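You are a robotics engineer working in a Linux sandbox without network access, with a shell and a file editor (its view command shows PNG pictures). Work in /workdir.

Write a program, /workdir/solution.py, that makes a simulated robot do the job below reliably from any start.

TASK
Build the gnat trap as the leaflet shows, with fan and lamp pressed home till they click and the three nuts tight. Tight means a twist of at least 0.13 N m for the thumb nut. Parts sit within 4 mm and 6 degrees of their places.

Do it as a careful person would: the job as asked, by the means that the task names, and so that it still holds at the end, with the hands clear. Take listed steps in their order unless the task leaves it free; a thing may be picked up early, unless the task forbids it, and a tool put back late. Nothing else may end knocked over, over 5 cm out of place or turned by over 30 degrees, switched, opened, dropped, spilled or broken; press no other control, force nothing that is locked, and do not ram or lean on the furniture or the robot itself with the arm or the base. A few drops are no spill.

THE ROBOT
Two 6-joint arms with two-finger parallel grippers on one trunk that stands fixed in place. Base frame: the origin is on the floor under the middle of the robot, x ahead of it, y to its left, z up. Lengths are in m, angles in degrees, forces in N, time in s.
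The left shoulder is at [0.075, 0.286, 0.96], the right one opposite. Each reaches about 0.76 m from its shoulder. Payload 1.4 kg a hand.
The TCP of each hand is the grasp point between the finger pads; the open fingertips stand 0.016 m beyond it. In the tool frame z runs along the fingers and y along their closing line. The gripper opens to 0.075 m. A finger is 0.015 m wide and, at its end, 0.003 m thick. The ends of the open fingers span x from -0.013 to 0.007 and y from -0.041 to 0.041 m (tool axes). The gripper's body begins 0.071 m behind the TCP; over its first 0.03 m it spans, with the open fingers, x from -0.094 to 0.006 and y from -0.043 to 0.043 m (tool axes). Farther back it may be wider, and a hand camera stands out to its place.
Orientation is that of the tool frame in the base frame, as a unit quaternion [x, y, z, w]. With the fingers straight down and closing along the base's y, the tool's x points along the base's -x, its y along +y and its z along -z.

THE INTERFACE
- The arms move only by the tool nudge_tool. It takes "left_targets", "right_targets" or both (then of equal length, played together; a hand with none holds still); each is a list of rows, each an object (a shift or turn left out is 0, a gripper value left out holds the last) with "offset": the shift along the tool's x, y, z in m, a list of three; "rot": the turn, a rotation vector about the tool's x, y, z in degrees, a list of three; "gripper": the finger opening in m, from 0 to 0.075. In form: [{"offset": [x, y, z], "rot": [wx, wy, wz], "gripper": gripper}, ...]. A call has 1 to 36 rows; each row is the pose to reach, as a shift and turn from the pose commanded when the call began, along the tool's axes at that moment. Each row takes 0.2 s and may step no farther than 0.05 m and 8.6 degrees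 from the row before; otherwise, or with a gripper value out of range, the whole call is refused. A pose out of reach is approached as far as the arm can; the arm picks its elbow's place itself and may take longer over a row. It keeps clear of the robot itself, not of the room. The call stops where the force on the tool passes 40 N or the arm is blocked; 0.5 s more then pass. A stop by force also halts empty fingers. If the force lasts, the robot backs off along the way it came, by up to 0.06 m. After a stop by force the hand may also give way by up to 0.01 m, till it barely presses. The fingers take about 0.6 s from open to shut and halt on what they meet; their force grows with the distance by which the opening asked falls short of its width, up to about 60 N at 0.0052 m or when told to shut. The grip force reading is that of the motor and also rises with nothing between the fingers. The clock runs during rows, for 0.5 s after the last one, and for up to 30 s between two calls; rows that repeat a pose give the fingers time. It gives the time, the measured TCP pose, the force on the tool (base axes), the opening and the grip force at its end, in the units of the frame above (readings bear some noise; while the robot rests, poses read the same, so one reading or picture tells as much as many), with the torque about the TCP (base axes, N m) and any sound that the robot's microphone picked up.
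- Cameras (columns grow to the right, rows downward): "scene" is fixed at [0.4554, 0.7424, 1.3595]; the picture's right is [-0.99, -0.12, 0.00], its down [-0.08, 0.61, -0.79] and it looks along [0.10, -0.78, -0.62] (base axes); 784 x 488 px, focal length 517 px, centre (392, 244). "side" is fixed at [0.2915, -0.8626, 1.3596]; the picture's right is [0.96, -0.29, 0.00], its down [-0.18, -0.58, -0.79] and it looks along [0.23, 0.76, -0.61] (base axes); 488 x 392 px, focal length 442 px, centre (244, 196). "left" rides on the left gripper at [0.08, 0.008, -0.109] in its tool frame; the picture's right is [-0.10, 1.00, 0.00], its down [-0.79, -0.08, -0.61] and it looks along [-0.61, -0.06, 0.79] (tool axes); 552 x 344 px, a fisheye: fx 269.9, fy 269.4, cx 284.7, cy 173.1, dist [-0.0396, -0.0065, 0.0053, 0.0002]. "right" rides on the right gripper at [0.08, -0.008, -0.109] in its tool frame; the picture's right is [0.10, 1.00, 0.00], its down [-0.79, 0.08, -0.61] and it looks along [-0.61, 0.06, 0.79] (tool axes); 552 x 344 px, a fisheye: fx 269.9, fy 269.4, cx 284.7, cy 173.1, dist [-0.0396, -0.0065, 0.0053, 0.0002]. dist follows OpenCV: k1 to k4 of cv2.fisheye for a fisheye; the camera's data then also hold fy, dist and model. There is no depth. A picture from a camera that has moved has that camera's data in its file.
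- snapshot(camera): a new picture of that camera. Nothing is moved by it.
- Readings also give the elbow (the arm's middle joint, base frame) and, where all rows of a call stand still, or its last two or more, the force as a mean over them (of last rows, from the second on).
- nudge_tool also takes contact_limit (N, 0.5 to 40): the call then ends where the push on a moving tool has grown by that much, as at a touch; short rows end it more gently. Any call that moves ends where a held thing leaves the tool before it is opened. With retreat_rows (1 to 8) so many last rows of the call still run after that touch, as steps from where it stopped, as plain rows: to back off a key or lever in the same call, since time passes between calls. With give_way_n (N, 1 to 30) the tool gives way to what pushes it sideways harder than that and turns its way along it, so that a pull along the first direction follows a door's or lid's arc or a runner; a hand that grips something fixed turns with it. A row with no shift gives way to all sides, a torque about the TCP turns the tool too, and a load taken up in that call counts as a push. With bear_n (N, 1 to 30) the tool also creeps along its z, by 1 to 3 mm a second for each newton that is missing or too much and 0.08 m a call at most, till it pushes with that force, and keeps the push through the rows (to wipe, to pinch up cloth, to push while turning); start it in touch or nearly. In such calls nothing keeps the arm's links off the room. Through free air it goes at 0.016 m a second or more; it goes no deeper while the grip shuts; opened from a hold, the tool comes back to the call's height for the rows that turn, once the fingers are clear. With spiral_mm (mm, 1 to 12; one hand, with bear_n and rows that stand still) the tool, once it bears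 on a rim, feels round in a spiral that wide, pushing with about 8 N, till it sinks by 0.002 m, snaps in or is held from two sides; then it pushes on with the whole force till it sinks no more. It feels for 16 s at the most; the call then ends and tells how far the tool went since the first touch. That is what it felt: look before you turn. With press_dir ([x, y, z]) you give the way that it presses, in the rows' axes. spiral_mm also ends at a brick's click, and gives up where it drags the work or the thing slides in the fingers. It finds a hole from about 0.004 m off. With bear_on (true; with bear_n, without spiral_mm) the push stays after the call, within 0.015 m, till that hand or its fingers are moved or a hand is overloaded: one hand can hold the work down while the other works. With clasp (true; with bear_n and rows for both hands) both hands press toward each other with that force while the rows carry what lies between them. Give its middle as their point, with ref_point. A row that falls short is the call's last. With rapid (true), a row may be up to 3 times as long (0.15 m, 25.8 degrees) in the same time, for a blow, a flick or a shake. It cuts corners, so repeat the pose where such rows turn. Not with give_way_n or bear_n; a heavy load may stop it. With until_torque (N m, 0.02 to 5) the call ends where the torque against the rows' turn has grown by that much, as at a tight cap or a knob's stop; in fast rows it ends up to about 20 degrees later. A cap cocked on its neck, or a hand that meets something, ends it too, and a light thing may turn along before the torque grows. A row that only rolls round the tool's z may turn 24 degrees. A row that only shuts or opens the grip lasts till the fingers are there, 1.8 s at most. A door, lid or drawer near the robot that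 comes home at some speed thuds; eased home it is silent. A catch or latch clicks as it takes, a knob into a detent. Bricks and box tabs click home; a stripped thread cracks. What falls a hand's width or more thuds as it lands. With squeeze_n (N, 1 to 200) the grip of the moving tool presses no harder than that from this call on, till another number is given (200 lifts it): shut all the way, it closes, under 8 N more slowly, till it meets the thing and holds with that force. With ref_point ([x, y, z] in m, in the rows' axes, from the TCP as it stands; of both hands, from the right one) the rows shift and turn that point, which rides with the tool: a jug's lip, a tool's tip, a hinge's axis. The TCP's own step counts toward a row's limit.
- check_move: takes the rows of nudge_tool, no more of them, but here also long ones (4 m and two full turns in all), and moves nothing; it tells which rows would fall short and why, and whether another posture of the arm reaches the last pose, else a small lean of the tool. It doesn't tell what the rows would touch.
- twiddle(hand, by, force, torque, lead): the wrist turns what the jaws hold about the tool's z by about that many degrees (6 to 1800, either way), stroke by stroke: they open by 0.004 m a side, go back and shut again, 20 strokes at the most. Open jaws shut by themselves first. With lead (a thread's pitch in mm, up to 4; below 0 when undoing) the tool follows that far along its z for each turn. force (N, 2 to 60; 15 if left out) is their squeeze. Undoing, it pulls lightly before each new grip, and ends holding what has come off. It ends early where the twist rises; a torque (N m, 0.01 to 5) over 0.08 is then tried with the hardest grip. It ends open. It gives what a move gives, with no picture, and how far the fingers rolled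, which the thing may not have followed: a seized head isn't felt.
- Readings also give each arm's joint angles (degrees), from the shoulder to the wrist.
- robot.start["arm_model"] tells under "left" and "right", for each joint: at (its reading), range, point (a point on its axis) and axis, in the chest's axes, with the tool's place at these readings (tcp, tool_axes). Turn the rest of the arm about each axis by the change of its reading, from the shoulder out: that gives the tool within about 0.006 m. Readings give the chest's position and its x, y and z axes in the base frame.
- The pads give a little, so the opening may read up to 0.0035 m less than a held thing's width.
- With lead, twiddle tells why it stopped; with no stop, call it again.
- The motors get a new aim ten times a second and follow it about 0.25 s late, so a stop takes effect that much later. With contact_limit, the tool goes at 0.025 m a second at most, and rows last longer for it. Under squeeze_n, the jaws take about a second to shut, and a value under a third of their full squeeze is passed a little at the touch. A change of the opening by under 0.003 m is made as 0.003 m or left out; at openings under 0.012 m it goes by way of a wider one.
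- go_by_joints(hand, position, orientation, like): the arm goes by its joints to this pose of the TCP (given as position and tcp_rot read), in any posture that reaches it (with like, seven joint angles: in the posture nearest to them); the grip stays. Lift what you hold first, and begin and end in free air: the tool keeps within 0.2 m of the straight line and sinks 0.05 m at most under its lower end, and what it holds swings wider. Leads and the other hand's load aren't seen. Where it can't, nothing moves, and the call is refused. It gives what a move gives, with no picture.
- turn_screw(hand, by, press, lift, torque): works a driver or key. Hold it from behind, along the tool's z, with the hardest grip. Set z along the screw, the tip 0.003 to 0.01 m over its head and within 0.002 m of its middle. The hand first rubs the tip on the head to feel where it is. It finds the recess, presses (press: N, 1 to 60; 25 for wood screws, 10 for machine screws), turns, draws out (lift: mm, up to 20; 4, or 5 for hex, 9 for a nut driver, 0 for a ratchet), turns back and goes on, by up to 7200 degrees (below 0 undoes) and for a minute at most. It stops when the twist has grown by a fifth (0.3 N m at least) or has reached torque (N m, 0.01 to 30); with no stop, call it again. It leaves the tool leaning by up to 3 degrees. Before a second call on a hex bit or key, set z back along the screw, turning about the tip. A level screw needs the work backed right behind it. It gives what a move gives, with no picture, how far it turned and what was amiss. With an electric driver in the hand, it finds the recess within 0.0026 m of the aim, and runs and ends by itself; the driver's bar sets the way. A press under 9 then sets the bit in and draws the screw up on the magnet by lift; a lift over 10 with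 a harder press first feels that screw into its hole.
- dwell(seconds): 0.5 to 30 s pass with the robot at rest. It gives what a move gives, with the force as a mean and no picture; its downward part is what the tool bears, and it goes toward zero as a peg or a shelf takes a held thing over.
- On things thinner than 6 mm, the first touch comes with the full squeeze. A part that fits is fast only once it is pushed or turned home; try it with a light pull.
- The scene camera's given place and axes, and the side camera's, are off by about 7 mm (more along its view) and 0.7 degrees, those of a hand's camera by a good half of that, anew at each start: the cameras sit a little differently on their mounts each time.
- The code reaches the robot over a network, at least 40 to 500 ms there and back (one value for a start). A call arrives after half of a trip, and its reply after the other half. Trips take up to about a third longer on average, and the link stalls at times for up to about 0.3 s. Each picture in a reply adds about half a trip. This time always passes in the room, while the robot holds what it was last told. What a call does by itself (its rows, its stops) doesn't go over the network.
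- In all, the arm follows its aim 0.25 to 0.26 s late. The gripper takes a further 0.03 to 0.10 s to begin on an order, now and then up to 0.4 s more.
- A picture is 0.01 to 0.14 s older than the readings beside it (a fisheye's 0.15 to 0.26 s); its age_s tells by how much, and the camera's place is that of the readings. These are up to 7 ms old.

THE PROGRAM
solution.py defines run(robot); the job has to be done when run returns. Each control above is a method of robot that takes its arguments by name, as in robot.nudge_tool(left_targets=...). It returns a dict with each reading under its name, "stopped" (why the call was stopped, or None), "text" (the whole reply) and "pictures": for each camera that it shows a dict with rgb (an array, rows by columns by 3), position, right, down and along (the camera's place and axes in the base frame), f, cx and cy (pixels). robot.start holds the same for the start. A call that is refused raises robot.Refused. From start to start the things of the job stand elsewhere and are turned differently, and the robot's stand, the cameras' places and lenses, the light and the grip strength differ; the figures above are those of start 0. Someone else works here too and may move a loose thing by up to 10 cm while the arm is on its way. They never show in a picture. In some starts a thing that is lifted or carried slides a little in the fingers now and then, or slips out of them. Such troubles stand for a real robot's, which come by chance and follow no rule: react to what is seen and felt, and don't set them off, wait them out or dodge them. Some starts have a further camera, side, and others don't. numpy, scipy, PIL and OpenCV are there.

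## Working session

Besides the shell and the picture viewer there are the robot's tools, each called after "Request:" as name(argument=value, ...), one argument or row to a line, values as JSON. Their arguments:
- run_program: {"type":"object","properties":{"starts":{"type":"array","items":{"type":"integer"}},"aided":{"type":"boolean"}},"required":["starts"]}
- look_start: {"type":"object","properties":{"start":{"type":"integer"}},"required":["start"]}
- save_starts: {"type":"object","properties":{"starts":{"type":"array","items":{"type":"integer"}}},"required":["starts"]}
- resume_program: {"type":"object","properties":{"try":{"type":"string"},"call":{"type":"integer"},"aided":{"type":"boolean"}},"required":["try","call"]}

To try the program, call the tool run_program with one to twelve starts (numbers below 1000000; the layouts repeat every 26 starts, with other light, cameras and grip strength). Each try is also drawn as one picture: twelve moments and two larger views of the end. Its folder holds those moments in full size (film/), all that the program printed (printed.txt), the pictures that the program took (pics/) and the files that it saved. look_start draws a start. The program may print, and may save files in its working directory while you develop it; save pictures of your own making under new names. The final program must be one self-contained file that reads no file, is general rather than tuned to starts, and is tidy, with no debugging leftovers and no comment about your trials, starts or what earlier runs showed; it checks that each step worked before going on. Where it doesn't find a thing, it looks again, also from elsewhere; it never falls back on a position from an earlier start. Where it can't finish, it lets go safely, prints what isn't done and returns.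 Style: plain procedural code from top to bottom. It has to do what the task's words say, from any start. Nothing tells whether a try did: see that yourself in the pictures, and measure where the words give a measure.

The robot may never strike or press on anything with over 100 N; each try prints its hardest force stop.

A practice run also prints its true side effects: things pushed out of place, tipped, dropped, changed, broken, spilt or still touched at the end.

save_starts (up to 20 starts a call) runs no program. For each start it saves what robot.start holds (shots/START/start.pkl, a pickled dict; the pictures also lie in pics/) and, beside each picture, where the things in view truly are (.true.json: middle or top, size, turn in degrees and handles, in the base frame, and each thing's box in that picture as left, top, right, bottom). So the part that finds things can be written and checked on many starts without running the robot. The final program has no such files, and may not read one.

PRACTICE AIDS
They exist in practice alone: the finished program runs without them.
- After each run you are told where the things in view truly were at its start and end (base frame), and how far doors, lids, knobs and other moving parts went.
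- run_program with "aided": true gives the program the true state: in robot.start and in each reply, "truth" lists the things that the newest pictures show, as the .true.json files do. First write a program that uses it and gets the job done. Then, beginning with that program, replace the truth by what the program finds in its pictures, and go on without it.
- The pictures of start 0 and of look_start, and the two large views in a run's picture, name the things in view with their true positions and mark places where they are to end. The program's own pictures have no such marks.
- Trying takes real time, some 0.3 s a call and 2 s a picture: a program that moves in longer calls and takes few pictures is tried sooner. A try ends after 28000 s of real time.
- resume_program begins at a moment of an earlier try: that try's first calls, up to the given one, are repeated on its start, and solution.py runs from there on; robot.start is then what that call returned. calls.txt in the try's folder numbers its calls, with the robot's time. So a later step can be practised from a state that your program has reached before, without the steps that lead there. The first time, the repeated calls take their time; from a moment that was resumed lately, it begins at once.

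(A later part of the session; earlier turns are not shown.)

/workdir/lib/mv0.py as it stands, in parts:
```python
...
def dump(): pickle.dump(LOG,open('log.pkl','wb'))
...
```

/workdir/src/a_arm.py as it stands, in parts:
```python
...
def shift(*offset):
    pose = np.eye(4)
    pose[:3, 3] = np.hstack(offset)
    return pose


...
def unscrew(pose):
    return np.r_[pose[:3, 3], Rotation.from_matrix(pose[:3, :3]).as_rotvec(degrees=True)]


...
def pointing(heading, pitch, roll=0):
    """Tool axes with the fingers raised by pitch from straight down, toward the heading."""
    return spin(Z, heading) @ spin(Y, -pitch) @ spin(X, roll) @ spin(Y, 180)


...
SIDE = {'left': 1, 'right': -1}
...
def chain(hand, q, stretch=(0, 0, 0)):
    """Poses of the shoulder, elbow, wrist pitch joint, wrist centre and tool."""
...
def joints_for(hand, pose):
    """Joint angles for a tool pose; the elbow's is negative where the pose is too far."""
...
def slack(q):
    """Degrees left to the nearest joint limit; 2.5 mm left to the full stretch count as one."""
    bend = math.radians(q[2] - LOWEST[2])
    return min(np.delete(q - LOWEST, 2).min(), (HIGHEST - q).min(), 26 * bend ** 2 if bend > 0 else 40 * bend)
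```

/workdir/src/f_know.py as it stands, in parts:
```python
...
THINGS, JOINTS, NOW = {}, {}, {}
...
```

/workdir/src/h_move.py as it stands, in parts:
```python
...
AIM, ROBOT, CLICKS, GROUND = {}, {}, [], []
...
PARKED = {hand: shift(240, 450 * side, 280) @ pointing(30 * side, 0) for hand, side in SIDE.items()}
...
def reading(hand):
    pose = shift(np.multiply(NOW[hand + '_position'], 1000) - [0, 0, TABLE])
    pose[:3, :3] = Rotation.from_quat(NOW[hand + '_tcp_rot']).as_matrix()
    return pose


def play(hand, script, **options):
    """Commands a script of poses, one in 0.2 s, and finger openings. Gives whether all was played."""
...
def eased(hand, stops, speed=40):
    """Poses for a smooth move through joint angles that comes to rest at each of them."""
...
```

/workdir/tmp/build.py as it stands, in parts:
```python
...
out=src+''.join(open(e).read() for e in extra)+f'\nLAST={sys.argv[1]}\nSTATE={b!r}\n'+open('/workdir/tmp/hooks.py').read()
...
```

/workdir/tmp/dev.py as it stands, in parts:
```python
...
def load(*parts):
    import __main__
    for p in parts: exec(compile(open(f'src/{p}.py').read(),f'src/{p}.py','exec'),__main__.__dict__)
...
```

```bash
cd /workdir; cat src/j_task.py src/k_run.py
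```

```text
# ------------------------------------------------------------------------------- handling parts

NUT_GAP, NUT_SEAT, NUT_START = 30, 167, 173
TURNED = [0, 0, 0]


def middle(name):
    return apply(place_of(name), np.mean(solid_of(name)['bounds'], 0))


def loose(kind):
    return [name for name, thing in THINGS.items() if thing['kind'] == kind and thing['on'] is None]


def neighbours(point, reach):
    """The things on the table round a point, nearest first."""
    away = {name: norm(middle(name) - point) for name, thing in THINGS.items()
            if thing['on'] is None and name != 'leaflet'}
    return sorted([name for name in away if away[name] < reach], key=away.get)


def holds(hand, kind):
    return max(1.5, GRIPS[kind][0] - 5) < gap_of(hand) < GRIPS[kind][0] + 5


def pick(hand, name, start, grip):
    """Takes a thing, given as one of its turned poses and a grip on that."""
    kind = THINGS[name]['kind']
    if kind in SPACERS:
        put(name, start, None, resting_spread(start, 1, 1))
    grip = inv(place_of(name)) @ start @ grip
    fingers(hand, gaps(kind)[0])
    overhead = viewpoint(hand, middle(name), gap_of(hand), all_around(hand))
    if overhead is not None:
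        travel(hand, overhead)
        loosen(name, 2, 2)
        need(look(hand, name)[name] is not False, f'the {kind} is not where it was')
    way = need(way_out(hand, place_of(name) @ grip, gap_of(hand), obstacles()), f'no way to the {kind}')
    travel(hand, way[-1])
    loosen(name, 1, 1)
    need(look(hand, name)[name] is not False, f'the {kind} is not where it was')
    slide(hand, *[place_of(name) @ grip @ inv(way[0]) @ pose for pose in way[-2::-1]])
    look(hand, name)
    slide(hand, place_of(name) @ grip)
    fingers(hand, 0, squeeze_n=30)
    need(holds(hand, kind), f'the fingers missed the {kind}')
    put(name, inv(grip), hand, np.diag([1.5, 1.5, 1.5, 2, 2, 2]) ** 2)
    slide(hand, lift_off(kind) @ place_of(hand))
    look(hand, name)


def carry(hand, name, target):
    """Brings a held thing near a target and sees how it lies in the fingers. Gives what aim_for does."""
    end, _ = need(aim_for(hand, name, target), 'the grip does not suit the place')
    tool = shift(0, 0, target[1] + 4) @ end @ inv(THINGS[name]['pose'])
    travel(hand, need(way_out(hand, tool, gap_of(hand), obstacles(), load_of(hand)), 'no way to the place')[-1])
    need(holds(hand, THINGS[name]['kind']), 'a part slipped out of the fingers')
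    loosen(name, 2, 3)
    look(hand, name, *neighbours(target[0][:3, 3], 120)[:2])
    return need(aim_for(hand, name, target), 'the grip does not suit the place')


def put_down(hand, name, target):
    end, _ = carry(hand, name, target)
    tool = end @ inv(THINGS[name]['pose'])
    travel(hand, shift(0, 0, target[1] + 4) @ tool)
    slide(hand, shift(0, 0, -2) @ tool, step=3, touch=True)
    fingers(hand, gaps(THINGS[name]['kind'])[2])
    put(name, end, None, resting_spread(end, 3, 4))
    look(hand, name)
    park(hand)


def watch(hand, point, *poses):
    """Sets the other hand's camera to see a point from the side of this hand's view, if it can."""
    other = OTHER[hand]
    sight = unit((point - (poses[0] @ CAMERA[hand])[:3, 3]) * [1, 1, 0])
    post = viewpoint(other, point, 75, all_around(other, *poses), sight)
    if post is None:
        return [hand]
    fingers(other, 75)
    travel(other, post)
    return [other, hand]


def insert(hand, name, onto, seat, entry, greatest):
    """Lines a held part up over its seat with both cameras, lowers it and lets it go."""
    def tool(height, turn=0):
        return place_of(onto) @ shift(0, 0, height) @ seat @ spin(Z, turn) @ inv(THINGS[name]['pose'])

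    def off():
        return unscrew(inv(place_of(onto) @ seat) @ place_of(name))

    def sink(height, aside):
        slide(hand, aside @ tool(height or -2.5), step=3 if height > entry - 20 else 6, touch=True)
        note('down', height, off() - [0, 0, height, 0, 0, 0])
        return off()[Z] < (height + 4.5 if height else 3)

    kind = THINGS[name]['kind']
    loosen('base', 1, 0.5)
    end, fall = carry(hand, name, (place_of(onto) @ seat, entry, greatest))
    seat = inv(place_of(onto)) @ end
    turns = range(0, -61, -5) if kind == 'nut' else [0]
    eyes = watch(hand, apply(end, [0, 0, entry]), tool(entry), *[tool(fall, turn) for turn in turns])
    need(look(eyes[0], 'base', onto, name)['base'] is not False, 'the base is not where it was')
    travel(hand, tool(entry + 4))
    for attempt in range(8):
        for _ in range(3):
            loosen(name, 0.5, 0.5)
            for eye in eyes:
                look(eye, 'base', onto, name)
            miss = off() - [0, 0, entry, 0, 0, 0]
            note('miss', miss)
            slide(hand, tool(entry))
            if norm(miss[:2]) < 1.2 and abs(miss[Z]) < 3:
                break
        aside = spin(Z, 137 * attempt) @ shift(0.5 * math.sqrt(attempt // 2 * 2), 0, 0) @ spin(Z, -137 * attempt)
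        heights = [entry - depth for depth in (12, 22, 45, 70, 100) if entry - depth > fall + 4] + [fall]
        if all(sink(height, aside) for height in heights):
            break
        slide(hand, tool(entry + 1), step=5)
        loosen(name, 0.7, 2)
        loosen('base', 1, 0.5)
    else:
        need(False, f'the {kind} does not go in')
    if kind == 'nut':
        start_thread(hand, [tool(-2.5, turn) for turn in turns])
    fingers(hand, gaps(kind)[2])
    put(name, seat, onto, np.diag([1.5, 1.5, 2, 2, 2, 1]) ** 2)
    loosen('base', 1, 0.5)
    seen = False
    try:
        back_out(hand)
        seen = any([look(eye, 'base', name)[name] for eye in eyes])
    finally:
        put(name, place_of(name), None, SEATED)
    note('seen', seen, off())
    park(*eyes[::-1])
    need(seen, f'the {kind} does not show at its seat')


def start_thread(hand, poses):
    """Turns a held nut onto its rod through these poses, as far as the arm has room."""
    cloud = all_around(hand)
    poses = poses[:1] + list(itertools.takewhile(
        lambda pose: room(hand, shift(0, 0, 2) @ pose, NUT_GAP, cloud) > 2, poses[1:]))
    note('thread', 5 * len(poses) - 5)
    play(hand, [command(hand, pose, 3) for pose in poses] + [command(hand, poses[-1])] * 2)


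def bring_nearer(kind, target):
    """Puts a part down where, and as, a hand can take it to the target."""
    for name in loose(kind):
        cloud, ways = obstacles([name]), []
        for place in free_places(name, 60):
            second = len(ways) < 3 and plan(kind, place[0], target, cloud)
            first = second and plan(kind, place_of(name), place, cloud)
            if first:
                ways.append((first[0] + second[0], first[1:], place))
        if ways:
            _, (hand, start, grip), place = min(ways, key=lambda way: way[0])
            note('plan relay', name, hand, place[0][:3, 3], len(ways))
            pick(hand, name, start, grip)
            return put_down(hand, name, place)
    need(False, f'no hand can take the {kind}')


def mount(kind, onto, seat, entry, greatest):
    """Brings a part of this kind to its seat, till it is seen to sit there."""
    for _ in range(6):
        target, plans = (place_of(onto) @ seat, entry, greatest), []
        need(bool(loose(kind)), f'no {kind} is in sight')
        for name in loose(kind):
            off = inv(target[0]) @ place_of(name)
            if norm(off[:3, 3]) < 4 and off[Z, Z] > 0.996:
                return put(name, seat @ spin(Z, bearing(off[:3, X])), onto, SEATED)
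        for name in loose(kind):
            found = plan(kind, place_of(name), target, obstacles([name]))
            plans += [(*found, name)] if found else []
        if plans:
            cost, hand, start, grip, name = min(plans, key=lambda found: found[0])
            note('plan', name, hand, round(math.degrees(math.acos(-grip[Z, Z]))), round(cost, 1))
            pick(hand, name, start, grip)
            insert(hand, name, onto, seat, entry, greatest)
        else:
            bring_nearer(kind, target)
    need(False, f'the {kind} does not stay at its seat')


def press_home(name):
    """Presses on a part's top with shut fingertips, harder and harder, till it clicks."""
    def tool(height):
        return shift(apply(place_of(name), [0, 0, solid_of(name)['bounds'][1][Z] + height])) @ lean

    cloud, choices = obstacles(), []
    for hand, pitch, heading in itertools.product(SIDE, range(0, 61, 5), range(-120, 121, 10)):
        lean = pointing(heading, pitch) @ shift(-5.5, 0, -16)
        q = joints_to(hand, tool(0))
        if slack(q) > 4 and slack(joints_to(hand, tool(20))) > 3:
            choices.append((pitch / 20 + abs(q[4] - 90) / 15 + abs(q[5]) / 60 + max(0, 10 - slack(q)) / 3, hand, lean))
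    for cost, hand, lean in sorted(choices, key=lambda choice: choice[0]):
        if room(hand, tool(6), 0, cloud) > 3 and way_out(hand, tool(8), 0, cloud):
            break
    else:
        need(False, f'no hand can press on the {name}')
    note('plan press', name, hand, round(math.degrees(math.acos(-lean[Z, Z]))), round(cost, 1))
    fingers(hand, 0, squeeze_n=30)
    eyes = watch(hand, tool(0)[:3, 3], tool(0), tool(40))
    travel(hand, tool(8))
    loosen('base', 1, 0.5)
    for eye in eyes:
        look(eye, 'base', THINGS[name]['on'], name)
    slide(hand, tool(5))
    slide(hand, tool(0), step=2, touch=True)
    before = len(CLICKS)
    for force in (6, 12, 17, 22, 26, 30, 33, 36):
        free = play(hand, between(AIM[hand], command(hand, tool(0), force), 3, 1) + [command(hand, tool(0), force)] * 2)
        note('press', force, unscrew(inv(tool(0)) @ place_of(hand)))
        if CLICKS[before:] or not free:
            break
    play(hand, between(AIM[hand], command(hand, tool(0)), 6, 2))
    slide(hand, tool(10), touch=True)
    loosen('base', 1, 0.5)
    look(eyes[0], 'base', name)
    park(*eyes[::-1])
    need(bool(CLICKS[before:]), f'the {name} did not click')


def tighten(rod):
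    """Runs the nut on a rod down in strokes, and tightens it till the twist is well past the mark."""
    def tool(heading, height=0):
        return shift(place_of(name)[:3, 3] + height * UP) @ spin(Z, heading) @ grip

    def arc(start, end, force=0):
        shares = smooth_shares(3 + math.ceil(abs(end - start) / 15))
        return [command(hand, tool(start + (end - start) * share), force) for share in [*shares[1:], 1, 1]]

    def see(eyes):
        loosen('base', 1, 1)
        for eye in eyes:
            look(eye, 'base', 'roof', name)

    foot = (place_of('base') @ on_rod(rod, NUT_SEAT + 3))[:3, 3]
    name = min(THINGS, key=lambda name: norm(place_of(name)[:3, 3] - foot))
    hand, grip, first, last = need(swing_for(shift(foot), obstacles([name])), 'no hand can turn the nut')
    note('plan turn', name, hand, round(math.degrees(math.acos(-grip[Z, Z]))), first, last)
    fingers(hand, NUT_GAP)
    eyes = watch(hand, foot, *[tool(heading) for heading in steps(last, first, 25)])
    travel(hand, tool(first, 14))
    see(eyes)
    heading, idle, rise, firm = first, [0.04], 0, 0
    for stroke in range(80):
        near = TURNED[rod] + first - last > 360 * (NUT_START - NUT_SEAT) - 60 or rise > 0.12
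        if near or stroke % 4 == 0:
            if stroke:
                see(eyes)
            slide(hand, tool(first), step=4)
            note('nut z', THINGS[name]['pose'][Z, 3], TURNED[rod], 'base', place_of('base')[:2, 3], bearing(place_of('base')[:3, X]))
        while heading > last and firm < 2:
            by = min(heading - last, 15 if rise > 0.06 else 30) if near else heading - last
            script = [0] * int(heading == first) + arc(heading, heading - by, 4 * near)
            play(hand, script, rapid=True, squeeze_n=200 if near else 35)
            need(holds(hand, 'nut'), 'the fingers missed the nut')
            heading, TURNED[rod] = heading - by, TURNED[rod] + by
            THINGS[name]['pose'][Z, 3] = max(NUT_SEAT, NUT_START - TURNED[rod] / 360)
            rise = NOW[hand + '_torque'][Z] - np.median(idle)
            firm = firm + 1 if near and rise > 0.17 else 0
            if not near:
                idle.append(NOW[hand + '_torque'][Z])
            elif rise > 0.08:
                see(eyes[:1])
            note('twist', TURNED[rod], rise, firm, 'base', place_of('base')[:2, 3], bearing(place_of('base')[:3, X])) if near else 0
        if firm == 2 or TURNED[rod] > 3600:
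            break
        play(hand, arc(last, last)[:2 * near] + [NUT_GAP] + arc(last, first)[:-1], rapid=True)
        heading = first
    play(hand, arc(heading, heading)[:2] + [NUT_GAP])
    park(*eyes[::-1])
    need(firm == 2, 'the nut does not get tight')
# ------------------------------------------------------------------------------- the job

def on_rod(number, height):
    return spin(Z, 120 * number) @ shift(ROD_RING, 0, height)


# The leaflet's steps. To mount a part: its kind, what it goes on, its seat there, the height
# over the seat at which it is lined up, and the height from which it may be let slide.
STEPS = [('the cup', mount, 'cup', 'base', shift(0, 0, 24), 9, 3),
         ('the lure', mount, 'lure', 'cup', shift(0, 0, 4), 10, 3),
         *[('a short spacer', mount, 'short', 'base', on_rod(rod, 24), 154, 45) for rod in range(3)],
         ('the duct', mount, 'duct', 'base', shift(0, 0, 68), 110, 40),
         ('the fan', mount, 'rotor', 'duct', shift(0, 0, 12), 12, 0),
         ("the fan's click", press_home, 'rotor'),
         ('the grid', mount, 'grid', 'duct', shift(0, 0, 28), 10, 0),
         ('the lamp', mount, 'lamp', 'grid', shift(0, 0, 11), 16, 0),
         ("the lamp's click", press_home, 'lamp'),
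         *[('a long spacer', mount, 'long', 'base', on_rod(rod, 74), 104, 30) for rod in range(3)],
         ('the roof', mount, 'roof', 'base', shift(0, 0, 162), 16, 0),
         *[step for rod in range(3) for step in (('a nut', mount, 'nut', 'base', on_rod(rod, NUT_START), 5, 0),
                                                 ("a nut's tightening", tighten, rod))]]


def clear_hands():
    """Puts down what a hand still holds, opens the fingers and takes both hands out of the way."""
    for name, thing in list(THINGS.items()):
        hand = thing['on']
        if hand in SIDE:
            fingers(hand, 0)
            places = free_places(name, 60) if holds(hand, thing['kind']) else []
            place = next((place for place in places if aim_for(hand, name, place)), None)
            if place is None:
                fingers(hand, gaps(thing['kind'])[0])
                del THINGS[name]
            else:
                put_down(hand, name, place)
    for hand in sorted(SIDE, key=lambda hand: place_of(hand)[Z, 3]):
        fingers(hand, max(gap_of(hand), min(75, gap_of(hand) + 10)))
        park(hand)


def run(robot):
    ROBOT['robot'] = robot
    NOW.update(robot.start)
    for hand in SIDE:
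        AIM[hand], JOINTS[hand] = reading(hand), joints_for(hand, reading(hand))
    done, troubles, in_sight = 0, 0, False
    done, in_sight = restore()  # dev
    while done < len(STEPS) and troubles < 6:
        _, action, *details = STEPS[done]
        try:
            if not in_sight:
                if THINGS:
                    clear_hands()
                survey(*[(details[0], place_of(details[1]) @ details[2])] if action is mount and THINGS else [])
                in_sight = True
            if checkpoint(done): break  # dev
            action(*details)
            done, troubles = done + 1, 0
        except (RuntimeError, robot.Refused) as trouble:
            print(f'Trouble with {STEPS[done][0]}: {trouble}.')
            note('TROUBLE', trouble, traceback.extract_tb(trouble.__traceback__)[-2].lineno)
            troubles, in_sight = troubles + 1, False
    if done < len(STEPS) and troubles:
        try:
            clear_hands()
        except (RuntimeError, robot.Refused):
            for hand in SIDE:
                fingers(hand, 75)
        print('Not done:', ', '.join(step[0] for step in STEPS[done:]))
    else:
        print('The gnat trap is built.')
```

```bash
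cd /workdir; cat tmp/build.py tmp/hooks.py tmp/lg.sh tmp/ov.py tmp/rv.py tmp/ed.py tmp/t3.py; ls runs | tail -12; ls tmp
```

```text
import sys,glob,base64,zlib,pickle
# build.py LAST [state.pkl] [extra.py]
src='\n\n'.join(open(f).read().strip('\n')+'\n' for f in sorted(glob.glob('/workdir/src/*.py')))
state=[a for a in sys.argv[2:] if a.endswith('.pkl')];extra=[a for a in sys.argv[2:] if a.endswith('.py')]
b=base64.b64encode(zlib.compress(open(state[0],'rb').read())).decode() if state else ''
if state: print('call',pickle.load(open(state[0],'rb'))[1])
out=src+''.join(open(e).read() for e in extra)+f'\nLAST={sys.argv[1]}\nSTATE={b!r}\n'+open('/workdir/tmp/hooks.py').read()
compile(out,'s','exec');open('/workdir/solution.py','w').write(out)
# ---- development hooks
import pickle,base64,zlib,time as _time,traceback
np.set_printoptions(precision=1,suppress=True,linewidth=200)
DEV={'n':0,'over':[],'pics':{},'t0':_time.time(),'fits':[]}
def note(*a):
    with open('log.txt','a') as f: print('%4d'%DEV['n'],*[round(float(x),2) if isinstance(x,(float,np.floating)) else x for x in a],file=f)
class Spy:
    def __init__(s,r): s.r=r;s.start=r.start;s.Refused=r.Refused
    def __getattr__(s,k):
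        def call(**a):
            r=getattr(s.r,k)(**a);DEV['n']+=1
            if k!='snapshot':
                h='left' if 'left_targets' in a else 'right'
                extra={x:y for x,y in a.items() if 'targets' not in x}
                words=[l for l in r['text'].split('\n') if not l.startswith(('left_','right_','time','chest','left joints','right joints','stops so far','hardest press'))]
                DEV.setdefault('moves',[]).append((DEV['n'],h,AIM[h],a,{x:y for x,y in r.items() if x.startswith(h+'_')}))
                note('  .',h[0],len(a.get(h+'_targets',[])),'t%.0f'%r['time'],'z%.1f'%(r[h+'_position'][2]*1000-720),'F',np.array(r[h+'_wrist_force']),'T%.2f'%r[h+'_torque'][2],'gap%.1f/%.0f'%(r[h+'_finger_gap']*1000,r[h+'_finger_force']),*extra.values(),' '.join(words)[:300])
            elif 'pictures' in r:
                DEV['pics'][DEV['n']]=cv2.imencode('.jpg',r['pictures'][a['camera']]['rgb'][...,::-1],[1,95])[1]
            return r
        return call
_fit=fit
def fit(solid,pose,spread,views,others):
    r=_fit(solid,pose,spread,views,others);DEV['fits']=DEV['fits'][-3:]+[(r,spread,others)];return r
_measure=measure
def measure(view,name):
    DEV['fits']=[];before=place_of(name);r=_measure(view,name)
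    view['pose']=true_camera(view['hand'],JOINTS[view['hand']],BELIEF['errors'][ARM[view['hand']]]);out=[]
    for (M,b,sup,n),sp,others in DEV['fits']:
        u=np.linalg.solve(np.eye(6)+M@sp,b);out+=['%.2f'%sup,n,sp@u,'chi %.0f'%(u@sp@u)]
    note('  see',view['hand'][0],name.replace(' ',''),r,*out)
    DEV['over'].append((DEV['n'],view['hand'],name,visible_edges(view,solid_of(name),place_of(name),others)[0].astype(np.float16),view['pose'],place_of(name),place_of(view['hand']),gap_of(view['hand']),before,DEV['fits'][0][1]))
    return r
_calibrate=calibrate
def calibrate(views):
    r=_calibrate(views);pickle.dump(([{k:v for k,v in w.items() if k not in('rgb','free','slopes','own')} for w in views],r),open(f"cal{DEV['n']}.pkl",'wb'));return r
def checkpoint(k):
    note('== step',k,STEPS[k][0],'real %.0f cpu %.0f'%(_time.time()-DEV['t0'],_time.process_time()))
    pickle.dump((k,DEV['n'],BELIEF,THINGS,JOINTS,{a:b for a,b in NOW.items() if a not in('pictures','truth')},AIM,LAG,GROUND),open(f'state{k}.pkl','wb'))
    return k>=LAST
def restore():
    if not STATE: return 0,False
    k,DEV['n'],*ds,ground=pickle.loads(zlib.decompress(base64.b64decode(STATE)))
    for d,e in zip((BELIEF,THINGS,JOINTS,NOW,AIM,LAG),ds): d.update(e)
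    GROUND.extend(ground)
    return k,True
_run=run
def run(robot):
    try: _run(Spy(robot))
    except Exception: note(traceback.format_exc()[-1200:]);print(traceback.format_exc()[-200:])
    note('== end real %.0f cpu %.0f'%(_time.time()-DEV['t0'],_time.process_time()))
    pickle.dump((DEV['over'],DEV['pics']),open('over.pkl','wb'));pickle.dump(DEV.get('moves'),open('moves.pkl','wb'))
#!/bin/bash
# lg.sh run from to [grep -v pattern]
awk -v a=$2 -v b=$3 '$1+0>=a && $1+0<=b' /workdir/runs/$1*/log.txt | sed -E 's/(left|right) joints allow.*: \[[^]]*\]//; s/ +/ /g; s/\[ /[/g; s/\. /, /g; s/-0,/0,/g; s/True/+/; s/stops so far: [0-9]+, the hardest at [0-9]+ N//; s/ , / /' | grep -vE "${4:-XXX}" | cut -c1-${W:-200}
# ov.py run call[:zoom] ... : pictures with the fitted outlines, cropped round the last thing measured
exec(open('/workdir/tmp/dev.py').read())
run=glob.glob('/workdir/runs/'+sys.argv[1]+'*')[0];O,PICS=pickle.load(open(run+'/over.pkl','rb'));ims=[]
for a in sys.argv[2:]:
    n,z=(list(map(float,a.split(':')))+[1])[:2];n=int(n)
    o=[e for e in O if e[0]==n];im=cv2.imdecode(PICS[n],1)
    c=o[-1][3].mean(0) if z>1 and o and len(o[-1][3]) else np.array([275.5,171.5])
    A=np.array([[z,0,275.5-z*c[0]],[0,z,171.5-z*c[1]]]);im=cv2.warpAffine(im,A,(552,344),flags=cv2.INTER_CUBIC)
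    for e,col in zip(o[::-1],((0,0,255),(0,255,255),(255,255,0),(255,0,255))*3):
        for p in e[3]@A[:,:2].T+A[:,2]: cv2.circle(im,tuple(np.int32(p*16)),10,col,-1,cv2.LINE_AA,4)
    cv2.putText(im,a,(5,20),0,.6,(255,255,255),2);ims.append(im)
mont(ims,min(len(ims),2),'/workdir/tmp/a.png')
exec(open('/workdir/tmp/dev.py').read());load('a_arm','b_cal','c_shapes','d_see','e_find')
import json
RUNS={}
def run_of(run):
    if run not in RUNS:
        d=glob.glob('/workdir/runs/'+run+'*')[0];O,P=pickle.load(open(d+'/over.pkl','rb'));lens={}
        for h in SIDE:
            j=json.load(open(sorted(glob.glob(d+f'/pics/*{h}.json'))[0]));lens[h]={k:j[k] for k in('f','fy','cx','cy','dist')}
        RUNS[run]=O,P,lens
    return RUNS[run]
def view_at(run,n):
    O,P,lens=run_of(run);rec=[e for e in O if e[0]==n];e=rec[-1]
    v=dict(lens[e[1]],hand=e[1],rgb=cv2.imdecode(P[n],1)[...,::-1].copy(),pose=e[4],tool=e[6],own=hand_bodies(e[6],e[7])[:3],things={r[2]:r[5] for r in rec},before={r[2]:r[8] for r in rec},n=n)
    prepare(v,2);return v
def draw(v,solid,pose,z=3,others=(),size=(400,340),dots=True):
    p=visible_edges(v,solid,pose,others)[0];c=project(v,apply(inv(v['pose'])@pose,np.mean(solid['bounds'],0)))
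    A=np.array([[z,0,size[0]/2-z*c[0]],[0,z,size[1]/2-z*c[1]]]);im=cv2.warpAffine(v['rgb'][...,::-1].copy(),A,size,flags=cv2.INTER_CUBIC)
    for q in p@A[:,:2].T+A[:,2] if dots else (): cv2.circle(im,tuple(np.int32(q*16)),10,(0,0,255),-1,cv2.LINE_AA,4)
    cv2.putText(im,str(v['n']),(5,20),0,.6,(255,255,255),2);return im
def sub(f,a,b):
    import glob
    f=glob.glob('/workdir/src/'+f+'*')[0] if '/' not in f else f
    s=open(f).read();assert s.count(a)==1,(f,s.count(a),a);open(f,'w').write(s.replace(a,b))
exec(open('/workdir/tmp/rv.py').read())
def sharp(solid,pose,views):
    return np.mean(np.tanh(np.hstack([[0]]+[contrast(v,*visible_edges(v,solid,pose,[])[:2]) for v in views]).clip(0)/.35))
def refine(solid,P,sp,v,k=2):
    for i in range(k):
        M,b,sup,n=fit(solid,P,sp,[v],[]);P=P@screw(sp@np.linalg.solve(np.eye(6)+M@sp,b));sp=sp/4
    return P,sup
ims=[]
for run,name,n0,ns in(('023_start26','cup',47,(51,55,65)),('023_start30','rotor',371,(375,378,386)),('023_start29','rotor',276,(280,284)),('023_start29','lamp',542,(546,549))):
    v=view_at(run,n0);solid=SHAPES[name];P,sup=refine(solid,v['things'][name],resting_spread(v['things'][name],1,4),v);H0=inv(v['tool'])@P;print(name,'on table',sup,sharp(solid,P,[v]),unscrew(inv(v['things'][name])@P))
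    for n in ns:
        v=view_at(run,n);R=[];t=time.time()
        for i in range(60):
            T=shift(0,0,10)@screw(RANDOM.normal(size=6)*[3,1,3,3,10,3])@shift(0,0,-10);P,sup=refine(solid,v['tool']@T@H0,np.diag([2,2,2,3,3,3.])**2,v)
            R.append((sharp(solid,P,[v]),sup,unscrew(shift(0,0,-10)@inv(v['tool'])@P@inv(H0)@shift(0,0,10)),P))
        R.sort(key=lambda r:-r[0]);print(n,'%.2fs'%((time.time()-t)/120))
        for r in R[0],R[3],R[10],R[30]: print('   %.2f %.2f'%r[:2],r[2].round(1))
        if n!=ns[0]: ims.append(draw(v,solid,R[0][3],2))
mont(ims,3)
022_start19
022_start20
022_start21
022_start22
022_start23
023_start26
023_start28
023_start29
023_start30
024_start26
024_start29
024_start30
a.png
b.png
ba.py
ba2.py
boxfit.py
build.py
cal0.pkl
cal1.pkl
cal10.pkl
cal11.pkl
cal2.pkl
cal3.pkl
cal4.pkl
cal5.pkl
cal6.pkl
cal7.pkl
cal8.pkl
cal9.pkl
cams.pkl
cc.py
chk.py
dev.py
e.py
e1.py
e2.py
e3.py
ed.py
fail.pkl
feas.py
found0.pkl
found1.pkl
found10.pkl
found11.pkl
found2.pkl
found3.pkl
found4.pkl
found5.pkl
found6.pkl
found7.pkl
found8.pkl
found9.pkl
fr.py
fr2.py
fr3.py
g.pkl
g2.pkl
geo.py
geo1.py
geo2.py
geo3.py
hand.py
hooks.py
hp.py
kfit.py
kin0.py
lg.sh
m.pkl
m1.txt
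m2.txt
mask_left.png
mask_right.png
meas.py
mks0.py
mock.py
mock0.txt
mock1.txt
mock10.txt
mock2.txt
mock3.txt
mock4.txt
mock5.txt
mockextra.py
mont.py
o1
o2
ortho.py
ov.py
pl.py
q.py
rect.py
rv.py
s0
sheet.py
sheet0.png
sheet12.png
sheet18.png
sheet24.png
sheet6.png
sv.py
t.py
t1.py
t2.py
t3.py
truth.py
x.py
x1.py
x2.py
x3.py
x4.py
x_fric.py
zoom.py
```

```bash
cd /workdir; ls runs/023_start29 runs/024_start29; head -5 runs/023_start29/calls.txt; grep -n -i "reach\|short" runs/023_start*/calls.txt | head; cat tmp/x_fric.py; cat tmp/hp.py tmp/dev.py; cat tmp/mock.py
```

```text
runs/023_start29:
cal1024.pkl
cal40.pkl
cal535.pkl
cal600.pkl
cal702.pkl
cal917.pkl
cal971.pkl
calls.txt
film
film.png
log.txt
over.pkl
pics
printed.txt
solution.py
state0.pkl
state1.pkl
state10.pkl
state11.pkl
state12.pkl
state13.pkl
state14.pkl
state15.pkl
state2.pkl
state3.pkl
state4.pkl
state5.pkl
state6.pkl
state7.pkl
state8.pkl
state9.pkl

runs/024_start29:
calls.txt
film
film.png
log.txt
moves.pkl
over.pkl
pics
printed.txt
solution.py
1 5.2 s nudge_tool
2 8.3 s nudge_tool
3 10.4 s nudge_tool
4 10.6 s snapshot
5 14.0 s nudge_tool

def run(robot):
    ROBOT['robot'] = robot
    NOW.update(robot.start)
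    for hand in SIDE:
        AIM[hand], JOINTS[hand] = reading(hand), joints_for(hand, reading(hand))
    def go(hand, pose):
        poses = eased(hand, [joints_for(hand, AIM[hand]), joints_for(hand, pose)])
        play(hand, poses + poses[-1:])
    for hand in SIDE: go(hand, PARKED[hand])
    rng=np.random.default_rng(1)
    for hand,side in SIDE.items():
        for pose in (shift(600,100*side,270)@pointing(-25*side,80),shift(520,20*side,260)@pointing(-30*side,30)):
            go(hand,pose);q0=joints_for(hand,pose);note('posture',q0)
            def to(d,n=2): play(hand,[chain(hand,q0+d)[-1]]*n)
            for d in [*np.arange(0,1.01,.125),*np.arange(1,-1.01,-.125),*np.arange(-1,0.01,.125)]: to(d*np.ones(6))
            d=np.zeros(6)
            for i in range(30):
                new=rng.normal(size=6)*rng.choice([.3,1,2]);n=rng.choice([1,3,6])
                play(hand,[chain(hand,q0+d+(new-d)*(k+1)/n)[-1] for k in [*range(n),n-1]]);d=new
                if i%10==0: to(d,5)
        go(hand,PARKED[hand])
exec(open('/workdir/tmp/dev.py').read());load('a_arm','b_cal')
np.set_printoptions(precision=0,suppress=True)
run=glob.glob('/workdir/runs/'+sys.argv[1]+'*')[0];O,PICS=pickle.load(open(run+'/over.pkl','rb'))
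for n in map(int,sys.argv[2:]):
    for e in O:
        if e[0]==n:
            H=e[6];z=H[:3,2];print(n,e[1],e[2],e[5][:3,3],'spin %.0f'%bearing(e[5][:3,0]),'hand',H[:3,3],'pitch %.0f head %.0f'%(math.degrees(math.acos(-z[2])),bearing(z-H[:3,0])),'roll %.2f'%H[2,1],joints_for(e[1],H))
import pickle,cv2,numpy as np,sys,glob,time
np.set_printoptions(precision=2,suppress=True,linewidth=200)
def mont(ims,cols,out='tmp/a.png'):
    H=max(i.shape[0] for i in ims);W=max(i.shape[1] for i in ims)
    ims=[cv2.copyMakeBorder(i,0,H-i.shape[0],0,W-i.shape[1],cv2.BORDER_CONSTANT) for i in ims]
    while len(ims)%cols: ims.append(ims[0]*0)
    cv2.imwrite(out,np.vstack([np.hstack(ims[i:i+cols]) for i in range(0,len(ims),cols)]))
def survey_log(s):
    return pickle.load(open(sorted(glob.glob(f'runs/009_start{s}/log.pkl')+glob.glob(f'runs/010_start{s}/log.pkl'))[0],'rb'))
def load(*parts):
    import __main__
    for p in parts: exec(compile(open(f'src/{p}.py').read(),f'src/{p}.py','exec'),__main__.__dict__)
def raw_views(L):
    import __main__ as m
    V=[]
    for e in L:
        h=e['h'];P=m.shift(np.multiply(e['read'][h+'_position'],1000)-[0,0,720]);P[:3,:3]=m.Rotation.from_quat(e['read'][h+'_tcp_rot']).as_matrix()
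        V.append(dict(e['pic'],hand=h,q=m.joints_for(h,P),gap=e['read'][h+'_finger_gap']*1000))
    return V
NAMES={'gnat trap base':'base','catch cup':'cup','scent lure':'lure','fan duct':'duct','lamp grid':'grid','rain roof':'roof','short spacer':'short','long spacer':'long','fan rotor':'rotor','violet lamp':'lamp','thumb nut':'nut'}
def cal_views(s):
    V,x,C,truth=pickle.load(open(f'tmp/cal{s}.pkl','rb'))
    for v in V:
        e=x[:31] if v['hand']=='left' else x[31:]
        v['own']=hand_bodies(v['pose']@inv(CAMERA[v['hand']]@screw(e[MOUNT])),v['gap'])[:3]; prepare(v,2)
    for h in SIDE:
        t=table_tone([v for v in V if v['hand']==h])
        for v in V:
            if v['hand']==h: paint(v,t)
    return V,x,C,truth
def over_view(run,n,name):
    d=glob.glob(f'runs/{run}*')[0];O,PICS=pickle.load(open(d+'/over.pkl','rb'))
    e=[o for o in O if o[0]==n and o[2]==name][0];s=int(d.split('start')[1])
    lens=pickle.load(open(f'shots/{s}/start.pkl','rb'))['pictures'][e[1]]
    v=dict(lens,rgb=cv2.imdecode(PICS[n],1)[...,::-1].copy(),pose=e[4],own=hand_bodies(e[6],e[7])[:3],hand=e[1]);prepare(v,2)
    return v,e[5]
def draw(v,solid,pose,z=1,others=[]):
    p=visible_edges(v,solid,pose,others)[0];c=(p.min(0)+p.max(0))/2 if z>1 else np.array([275.5,171.5])
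    A=np.array([[z,0,275.5-z*c[0]],[0,z,171.5-z*c[1]]]);im=cv2.warpAffine(v['rgb'][...,::-1].copy(),A,(552,344),flags=cv2.INTER_CUBIC)
    for q in p@A[:,:2].T+A[:,2]: cv2.circle(im,tuple(np.int32(q*16)),10,(0,0,255),-1,cv2.LINE_AA,4)
    return im
# mock.py start... : runs solution.py's motion logic on an ideal robot, pictures stubbed
import sys,os,pickle,time,glob,json
os.makedirs('/tmp/mock%d'%os.getpid(),exist_ok=True);os.chdir('/tmp/mock%d'%os.getpid())
SRC=open('/workdir/solution.py').read()
NAMES={'gnat trap base':'base','catch cup':'cup','scent lure':'lure','fan duct':'duct','lamp grid':'grid','rain roof':'roof','short spacer':'short','long spacer':'long','fan rotor':'rotor','violet lamp':'lamp','thumb nut':'nut'}
for s in map(int,sys.argv[1:]):
    G={};exec(compile(SRC,'solution.py','exec'),G);np=G['np']
    if os.path.exists('log.txt'): os.remove('log.txt')
    class R:
        Refused=ValueError
        def __init__(r):
            r.P=dict(G['PARKED']);r.gap={'left':.075,'right':.075};r.t=0;r.start=r.reply()
        def reply(r):
            d=dict(stopped=None,text='heard: click',time=r.t)
            for h in r.P:
                d.update({h+'_position':(r.P[h][:3,3]+[0,0,720])/1000,h+'_tcp_rot':G['Rotation'].from_matrix(r.P[h][:3,:3]).as_quat(),h+'_wrist_force':np.zeros(3),h+'_torque':np.array([0,0,getattr(r,'tq',0)]),h+'_finger_gap':r.gap[h],h+'_finger_force':0})
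            return d
        def nudge_tool(r,**a):
            if 'squeeze_n' in a: r.tq=.3*(a['squeeze_n']>100)
            for h in r.P:
                rows=a.get(h+'_targets')
                if not rows: continue
                assert len(rows)<=36;last=np.eye(4);k=3 if a.get('rapid') else 1
                for w in rows:
                    T=G['screw'](np.r_[np.multiply(w['offset'],1000),w['rot']]);d=G['unscrew'](np.linalg.inv(last)@T);last=T
                    assert np.linalg.norm(d[:3])<50*k and np.linalg.norm(d[3:])<8.6*k,d
                    if 'gripper' in w:
                        r.gap[h]=w['gripper']
                        if w['gripper']==0:
                            p=G['place_of'](h)[:3,3];D={n:G['distance'](G['solid_of'](n),G['apply'](np.linalg.inv(G['place_of'](n)),G['apply'](G['place_of'](h),[[1,0,9]])))[0] for n in G['THINGS'] if n.split()[0] in G['GRIPS']};n=min(D,key=D.get)
                            if D[n]<8: r.gap[h]=G['GRIPS'][n.split()[0]][0]/1000
                r.P[h]=r.P[h]@T;r.t+=.2*len(rows)+.6
            return r.reply()
    def survey(*h):
        if G['THINGS']: raise KeyError('second survey')
        k,_,*ds=pickle.load(open(glob.glob(f'/workdir/tmp/s0/{s}.pkl')[0],'rb'))
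        for d,e in zip((G['BELIEF'],G['THINGS']),ds): d.update(e)
        T=G['THINGS'];b=T['base']['pose'];T['base']['pose']=max((b@G['spin'](2,a) for a in(0,120,240)),key=lambda p:p[:3,0]@b[:3,3])
        G['GROUND'].extend(t['pose'][:2,3] for n,t in T.items() if n!='leaflet')
    G['survey']=survey;G['picture']=lambda h:{'hand':h};G['measure']=lambda v,n:True
    t0=time.time();r=R();G['print']=lambda *a,**k:print(*a,**k) if 'file' in k else None;G['run'](r)
    L=open('log.txt').read().split('\n')
    print(s,'calls',G['DEV']['n'],'t %.0f cpu %.0f'%(r.t,time.time()-t0),'|'.join(' '.join(l.split()[2:]).replace('left','L').replace('right','R') for l in L if ' plan ' in l[:11]),flush=True)
    for l in L:
        if 'TROUBLE' in l: print(l)
    if any('Traceback' in l or 'Error' in l for l in L) and not any('second survey' in l for l in L): print('\n'.join(L[-10:]))
    os.system(f'cp log.txt /workdir/tmp/mock{s}.txt')
```

```bash
cd /workdir; cat > tmp/x_chk.py <<'E'

def run(robot):
    ROBOT['robot'] = robot
    NOW.update(robot.start)
    for hand in SIDE:
        AIM[hand], JOINTS[hand] = reading(hand), joints_for(hand, reading(hand))
    def go(hand, pose):
        poses = eased(hand, [joints_for(hand, AIM[hand]), joints_for(hand, pose)])
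        play(hand, poses + poses[-1:])
    for hand in SIDE: go(hand, PARKED[hand])
    rng=np.random.default_rng(int(abs(NOW['left_wrist_force'][0])*1000)+int(robot.start['left_position'][0]*1e5));out=[]
    r=robot.r
    for hand,side in SIDE.items():
        q0=joints_for(hand,AIM[hand]);n=0
        while n<220:
            if n==0: q=np.array([-53,20,131,36,78,66.])
            elif n==1: q=np.array([13,70,45,40,78,-19.])
            else:
                P=shift(rng.uniform(150,750),rng.uniform(-250,550)*side,rng.uniform(20,330))@pointing(rng.uniform(-150,150),rng.uniform(-20,75))
                q=joints_for(hand,P)
                if slack(q)<2: continue
            n+=1
            poses=[chain(hand,q0+(q-q0)*s)[-1] for s in np.linspace(0,1,13)[1:]]
            rows=[dict(offset=(m[:3]/1000).tolist(),rot=m[3:].tolist()) for m in [unscrew(inv(AIM[hand])@p) for p in poses]]
            try: t=r.check_move(**{hand+'_targets':rows})['text']
            except r.Refused as e: t='REFUSED '+str(e)
            out.append((hand,q0,q,t))
    pickle.dump(out,open('chk.pkl','wb'))
E
python3 tmp/build.py 99 tmp/x_chk.py
```

```text
(no output)
```

Request:
run_program(
  starts=[26,29],
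)

```text
start 26: the program ran to its end; ended at 208 s after 442 calls; force stops 0; side effects: none; picture: runs/025_start26/film.png
truly, at the start (base frame, m): gnat trap base middle [0.59, -0.06, 0.807], turned -90.0 degrees; catch cup middle [0.46, 0.103, 0.74], turned 2.0 degrees; scent lure middle [0.392, 0.234, 0.732], turned -13.0 degrees; fan duct middle [0.708, 0.113, 0.737], turned 91.0 degrees; lamp grid middle [0.548, 0.333, 0.732], turned -15.0 degrees; rain roof middle [0.649, -0.264, 0.736], turned -104.0 degrees; short spacer middle [0.495, -0.413, 0.742], turned 0.0 degrees; long spacer middle [0.475, -0.193, 0.774], turned -85.0 degrees; short spacer middle [0.579, -0.531, 0.742], turned -17.0 degrees; long spacer middle [0.48, -0.243, 0.774], turned -85.0 degrees; short spacer middle [0.483, -0.49, 0.742], turned 88.0 degrees; long spacer middle [0.484, -0.293, 0.774], turned -85.0 degrees; fan rotor middle [0.546, 0.203, 0.73], turned 84.0 degrees; violet lamp middle [0.388, -0.017, 0.731], turned -166.0 degrees; thumb nut middle [0.426, -0.111, 0.726], turned -22.0 degrees; thumb nut middle [0.66, -0.452, 0.726], turned 13.0 degrees
truly, at the end (base frame, m): gnat trap base middle [0.59, -0.06, 0.807], turned -90.0 degrees; catch cup middle [0.46, 0.103, 0.74], turned 2.0 degrees; scent lure middle [0.392, 0.234, 0.732], turned -13.0 degrees; fan duct middle [0.708, 0.113, 0.737], turned 91.0 degrees; lamp grid middle [0.548, 0.333, 0.732], turned -15.0 degrees; rain roof middle [0.649, -0.264, 0.736], turned -104.0 degrees; short spacer middle [0.495, -0.413, 0.742], turned 0.0 degrees; long spacer middle [0.475, -0.193, 0.774], turned -85.0 degrees; short spacer middle [0.579, -0.531, 0.742], turned -17.0 degrees;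 long spacer middle [0.48, -0.243, 0.774], turned -85.0 degrees; short spacer middle [0.483, -0.49, 0.742], turned 88.0 degrees; long spacer middle [0.484, -0.293, 0.774], turned -85.0 degrees; fan rotor middle [0.546, 0.203, 0.73], turned 84.0 degrees; violet lamp middle [0.388, -0.017, 0.731], turned -166.0 degrees; thumb nut middle [0.426, -0.111, 0.726], turned -22.0 degrees; thumb nut middle [0.66, -0.452, 0.726], turned 13.0 degrees

start 29: the program ran to its end; ended at 87 s after 442 calls; force stops 0; side effects: none; picture: runs/025_start29/film.png
truly, at the start (base frame, m): gnat trap base middle [0.58, -0.214, 0.807], turned -95.0 degrees; catch cup middle [0.411, 0.151, 0.74], turned 50.0 degrees; scent lure middle [0.466, -0.054, 0.732], turned 179.0 degrees; fan duct middle [0.584, 0.08, 0.737], turned -106.0 degrees; lamp grid middle [0.679, 0.254, 0.732], turned -89.0 degrees; rain roof middle [0.569, -0.578, 0.736], turned 146.0 degrees; short spacer middle [0.557, -0.417, 0.742], turned 100.0 degrees; long spacer middle [0.429, -0.244, 0.774], turned -84.0 degrees; short spacer middle [0.524, -0.06, 0.742], turned 129.0 degrees; long spacer middle [0.434, -0.293, 0.774], turned -84.0 degrees; short spacer middle [0.384, -0.179, 0.742], turned -41.0 degrees; long spacer middle [0.439, -0.343, 0.774], turned -84.0 degrees; fan rotor middle [0.364, 0.284, 0.73], turned -56.0 degrees; violet lamp middle [0.311, 0.054, 0.731], turned -174.0 degrees; thumb nut middle [0.356, -0.462, 0.726], turned 49.0 degrees; thumb nut middle [0.291, -0.43, 0.726], turned -76.0 degrees
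truly, at the end (base frame, m): gnat trap base middle [0.58, -0.214, 0.807], turned -95.0 degrees; catch cup middle [0.411, 0.151, 0.74], turned 50.0 degrees; scent lure middle [0.466, -0.054, 0.732], turned 179.0 degrees; fan duct middle [0.584, 0.08, 0.737], turned -106.0 degrees; lamp grid middle [0.679, 0.254, 0.732], turned -89.0 degrees; rain roof middle [0.569, -0.578, 0.736], turned 146.0 degrees; short spacer middle [0.557, -0.417, 0.742], turned 100.0 degrees; long spacer middle [0.429, -0.244, 0.774], turned -84.0 degrees; short spacer middle [0.524, -0.06, 0.742], turned 129.0 degrees; long spacer middle [0.434, -0.293, 0.774], turned -84.0 degrees; short spacer middle [0.384, -0.179, 0.742], turned -41.0 degrees; long spacer middle [0.439, -0.343, 0.774], turned -84.0 degrees; fan rotor middle [0.364, 0.284, 0.73], turned -56.0 degrees; violet lamp middle [0.311, 0.054, 0.731], turned -174.0 degrees; thumb nut middle [0.356, -0.462, 0.726], turned 49.0 degrees; thumb nut middle [0.291, -0.43, 0.726], turned -76.0 degrees
```

```bash
cd /workdir; cat > tmp/x.py <<'E'
exec(open('/workdir/tmp/dev.py').read());load('a_arm')
import re,collections
np.set_printoptions(precision=0,suppress=True)
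R=sum([pickle.load(open(f,'rb')) for f in glob.glob('runs/025*/chk.pkl')],[])
print(collections.Counter(re.sub(r'[-\d.]+','#',t)[:230] for *_,t in R).most_common(8))
for h,q0,q,t in R[:2]+R[220:222]: print(h,q,t[:600])
E
python3 tmp/x.py
```

```text
[('every row is in reach', 803), ("left hand would fall short: row # (row #: the arm would meet the robot's body; short by # m and # degrees; no clear posture reaches the last pose from here; it does with the tool turned by [#, #, #] degrees about the base axes)", 8), ("right hand would fall short: row # (row #: the arm would meet the robot's body; short by # m and # degrees; no clear posture reaches the last pose from here)", 8), ("right hand would fall short: row # (row #: the arm would meet the robot's body; short by # m and # degrees; no clear posture reaches the last pose from here; it does with the tool turned by [#, #, #] degrees about the base axes)", 8), ("left hand would fall short: row # (row #: the arm would meet the robot's body; short by # m and # degrees; no clear posture reaches the last pose from here)", 7), ("right hand would fall short: row #, # (row #: the arm would meet the robot's body; short by # m and # degrees; no clear posture reaches the last pose from here)", 7), ("right hand would fall short: row #, # (row #: the arm would meet the robot's body; short by # m and # degrees; no clear posture reaches the last pose from here; it does with the tool turned by [#, #, #] degrees about the base axes", 6), ("left hand would fall short: row #, #, # (row #: the arm would meet the robot's body; short by # m and # degrees; no clear posture reaches the last pose from here)", 5)]
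left [-53.  20. 131.  36.  78.  66.] every row is in reach
left [ 13.  70.  45.  40.  78. -19.] every row is in reach
right [-53.  20. 131.  36.  78.  66.] every row is in reach
right [ 13.  70.  45.  40.  78. -19.] every row is in reach
```

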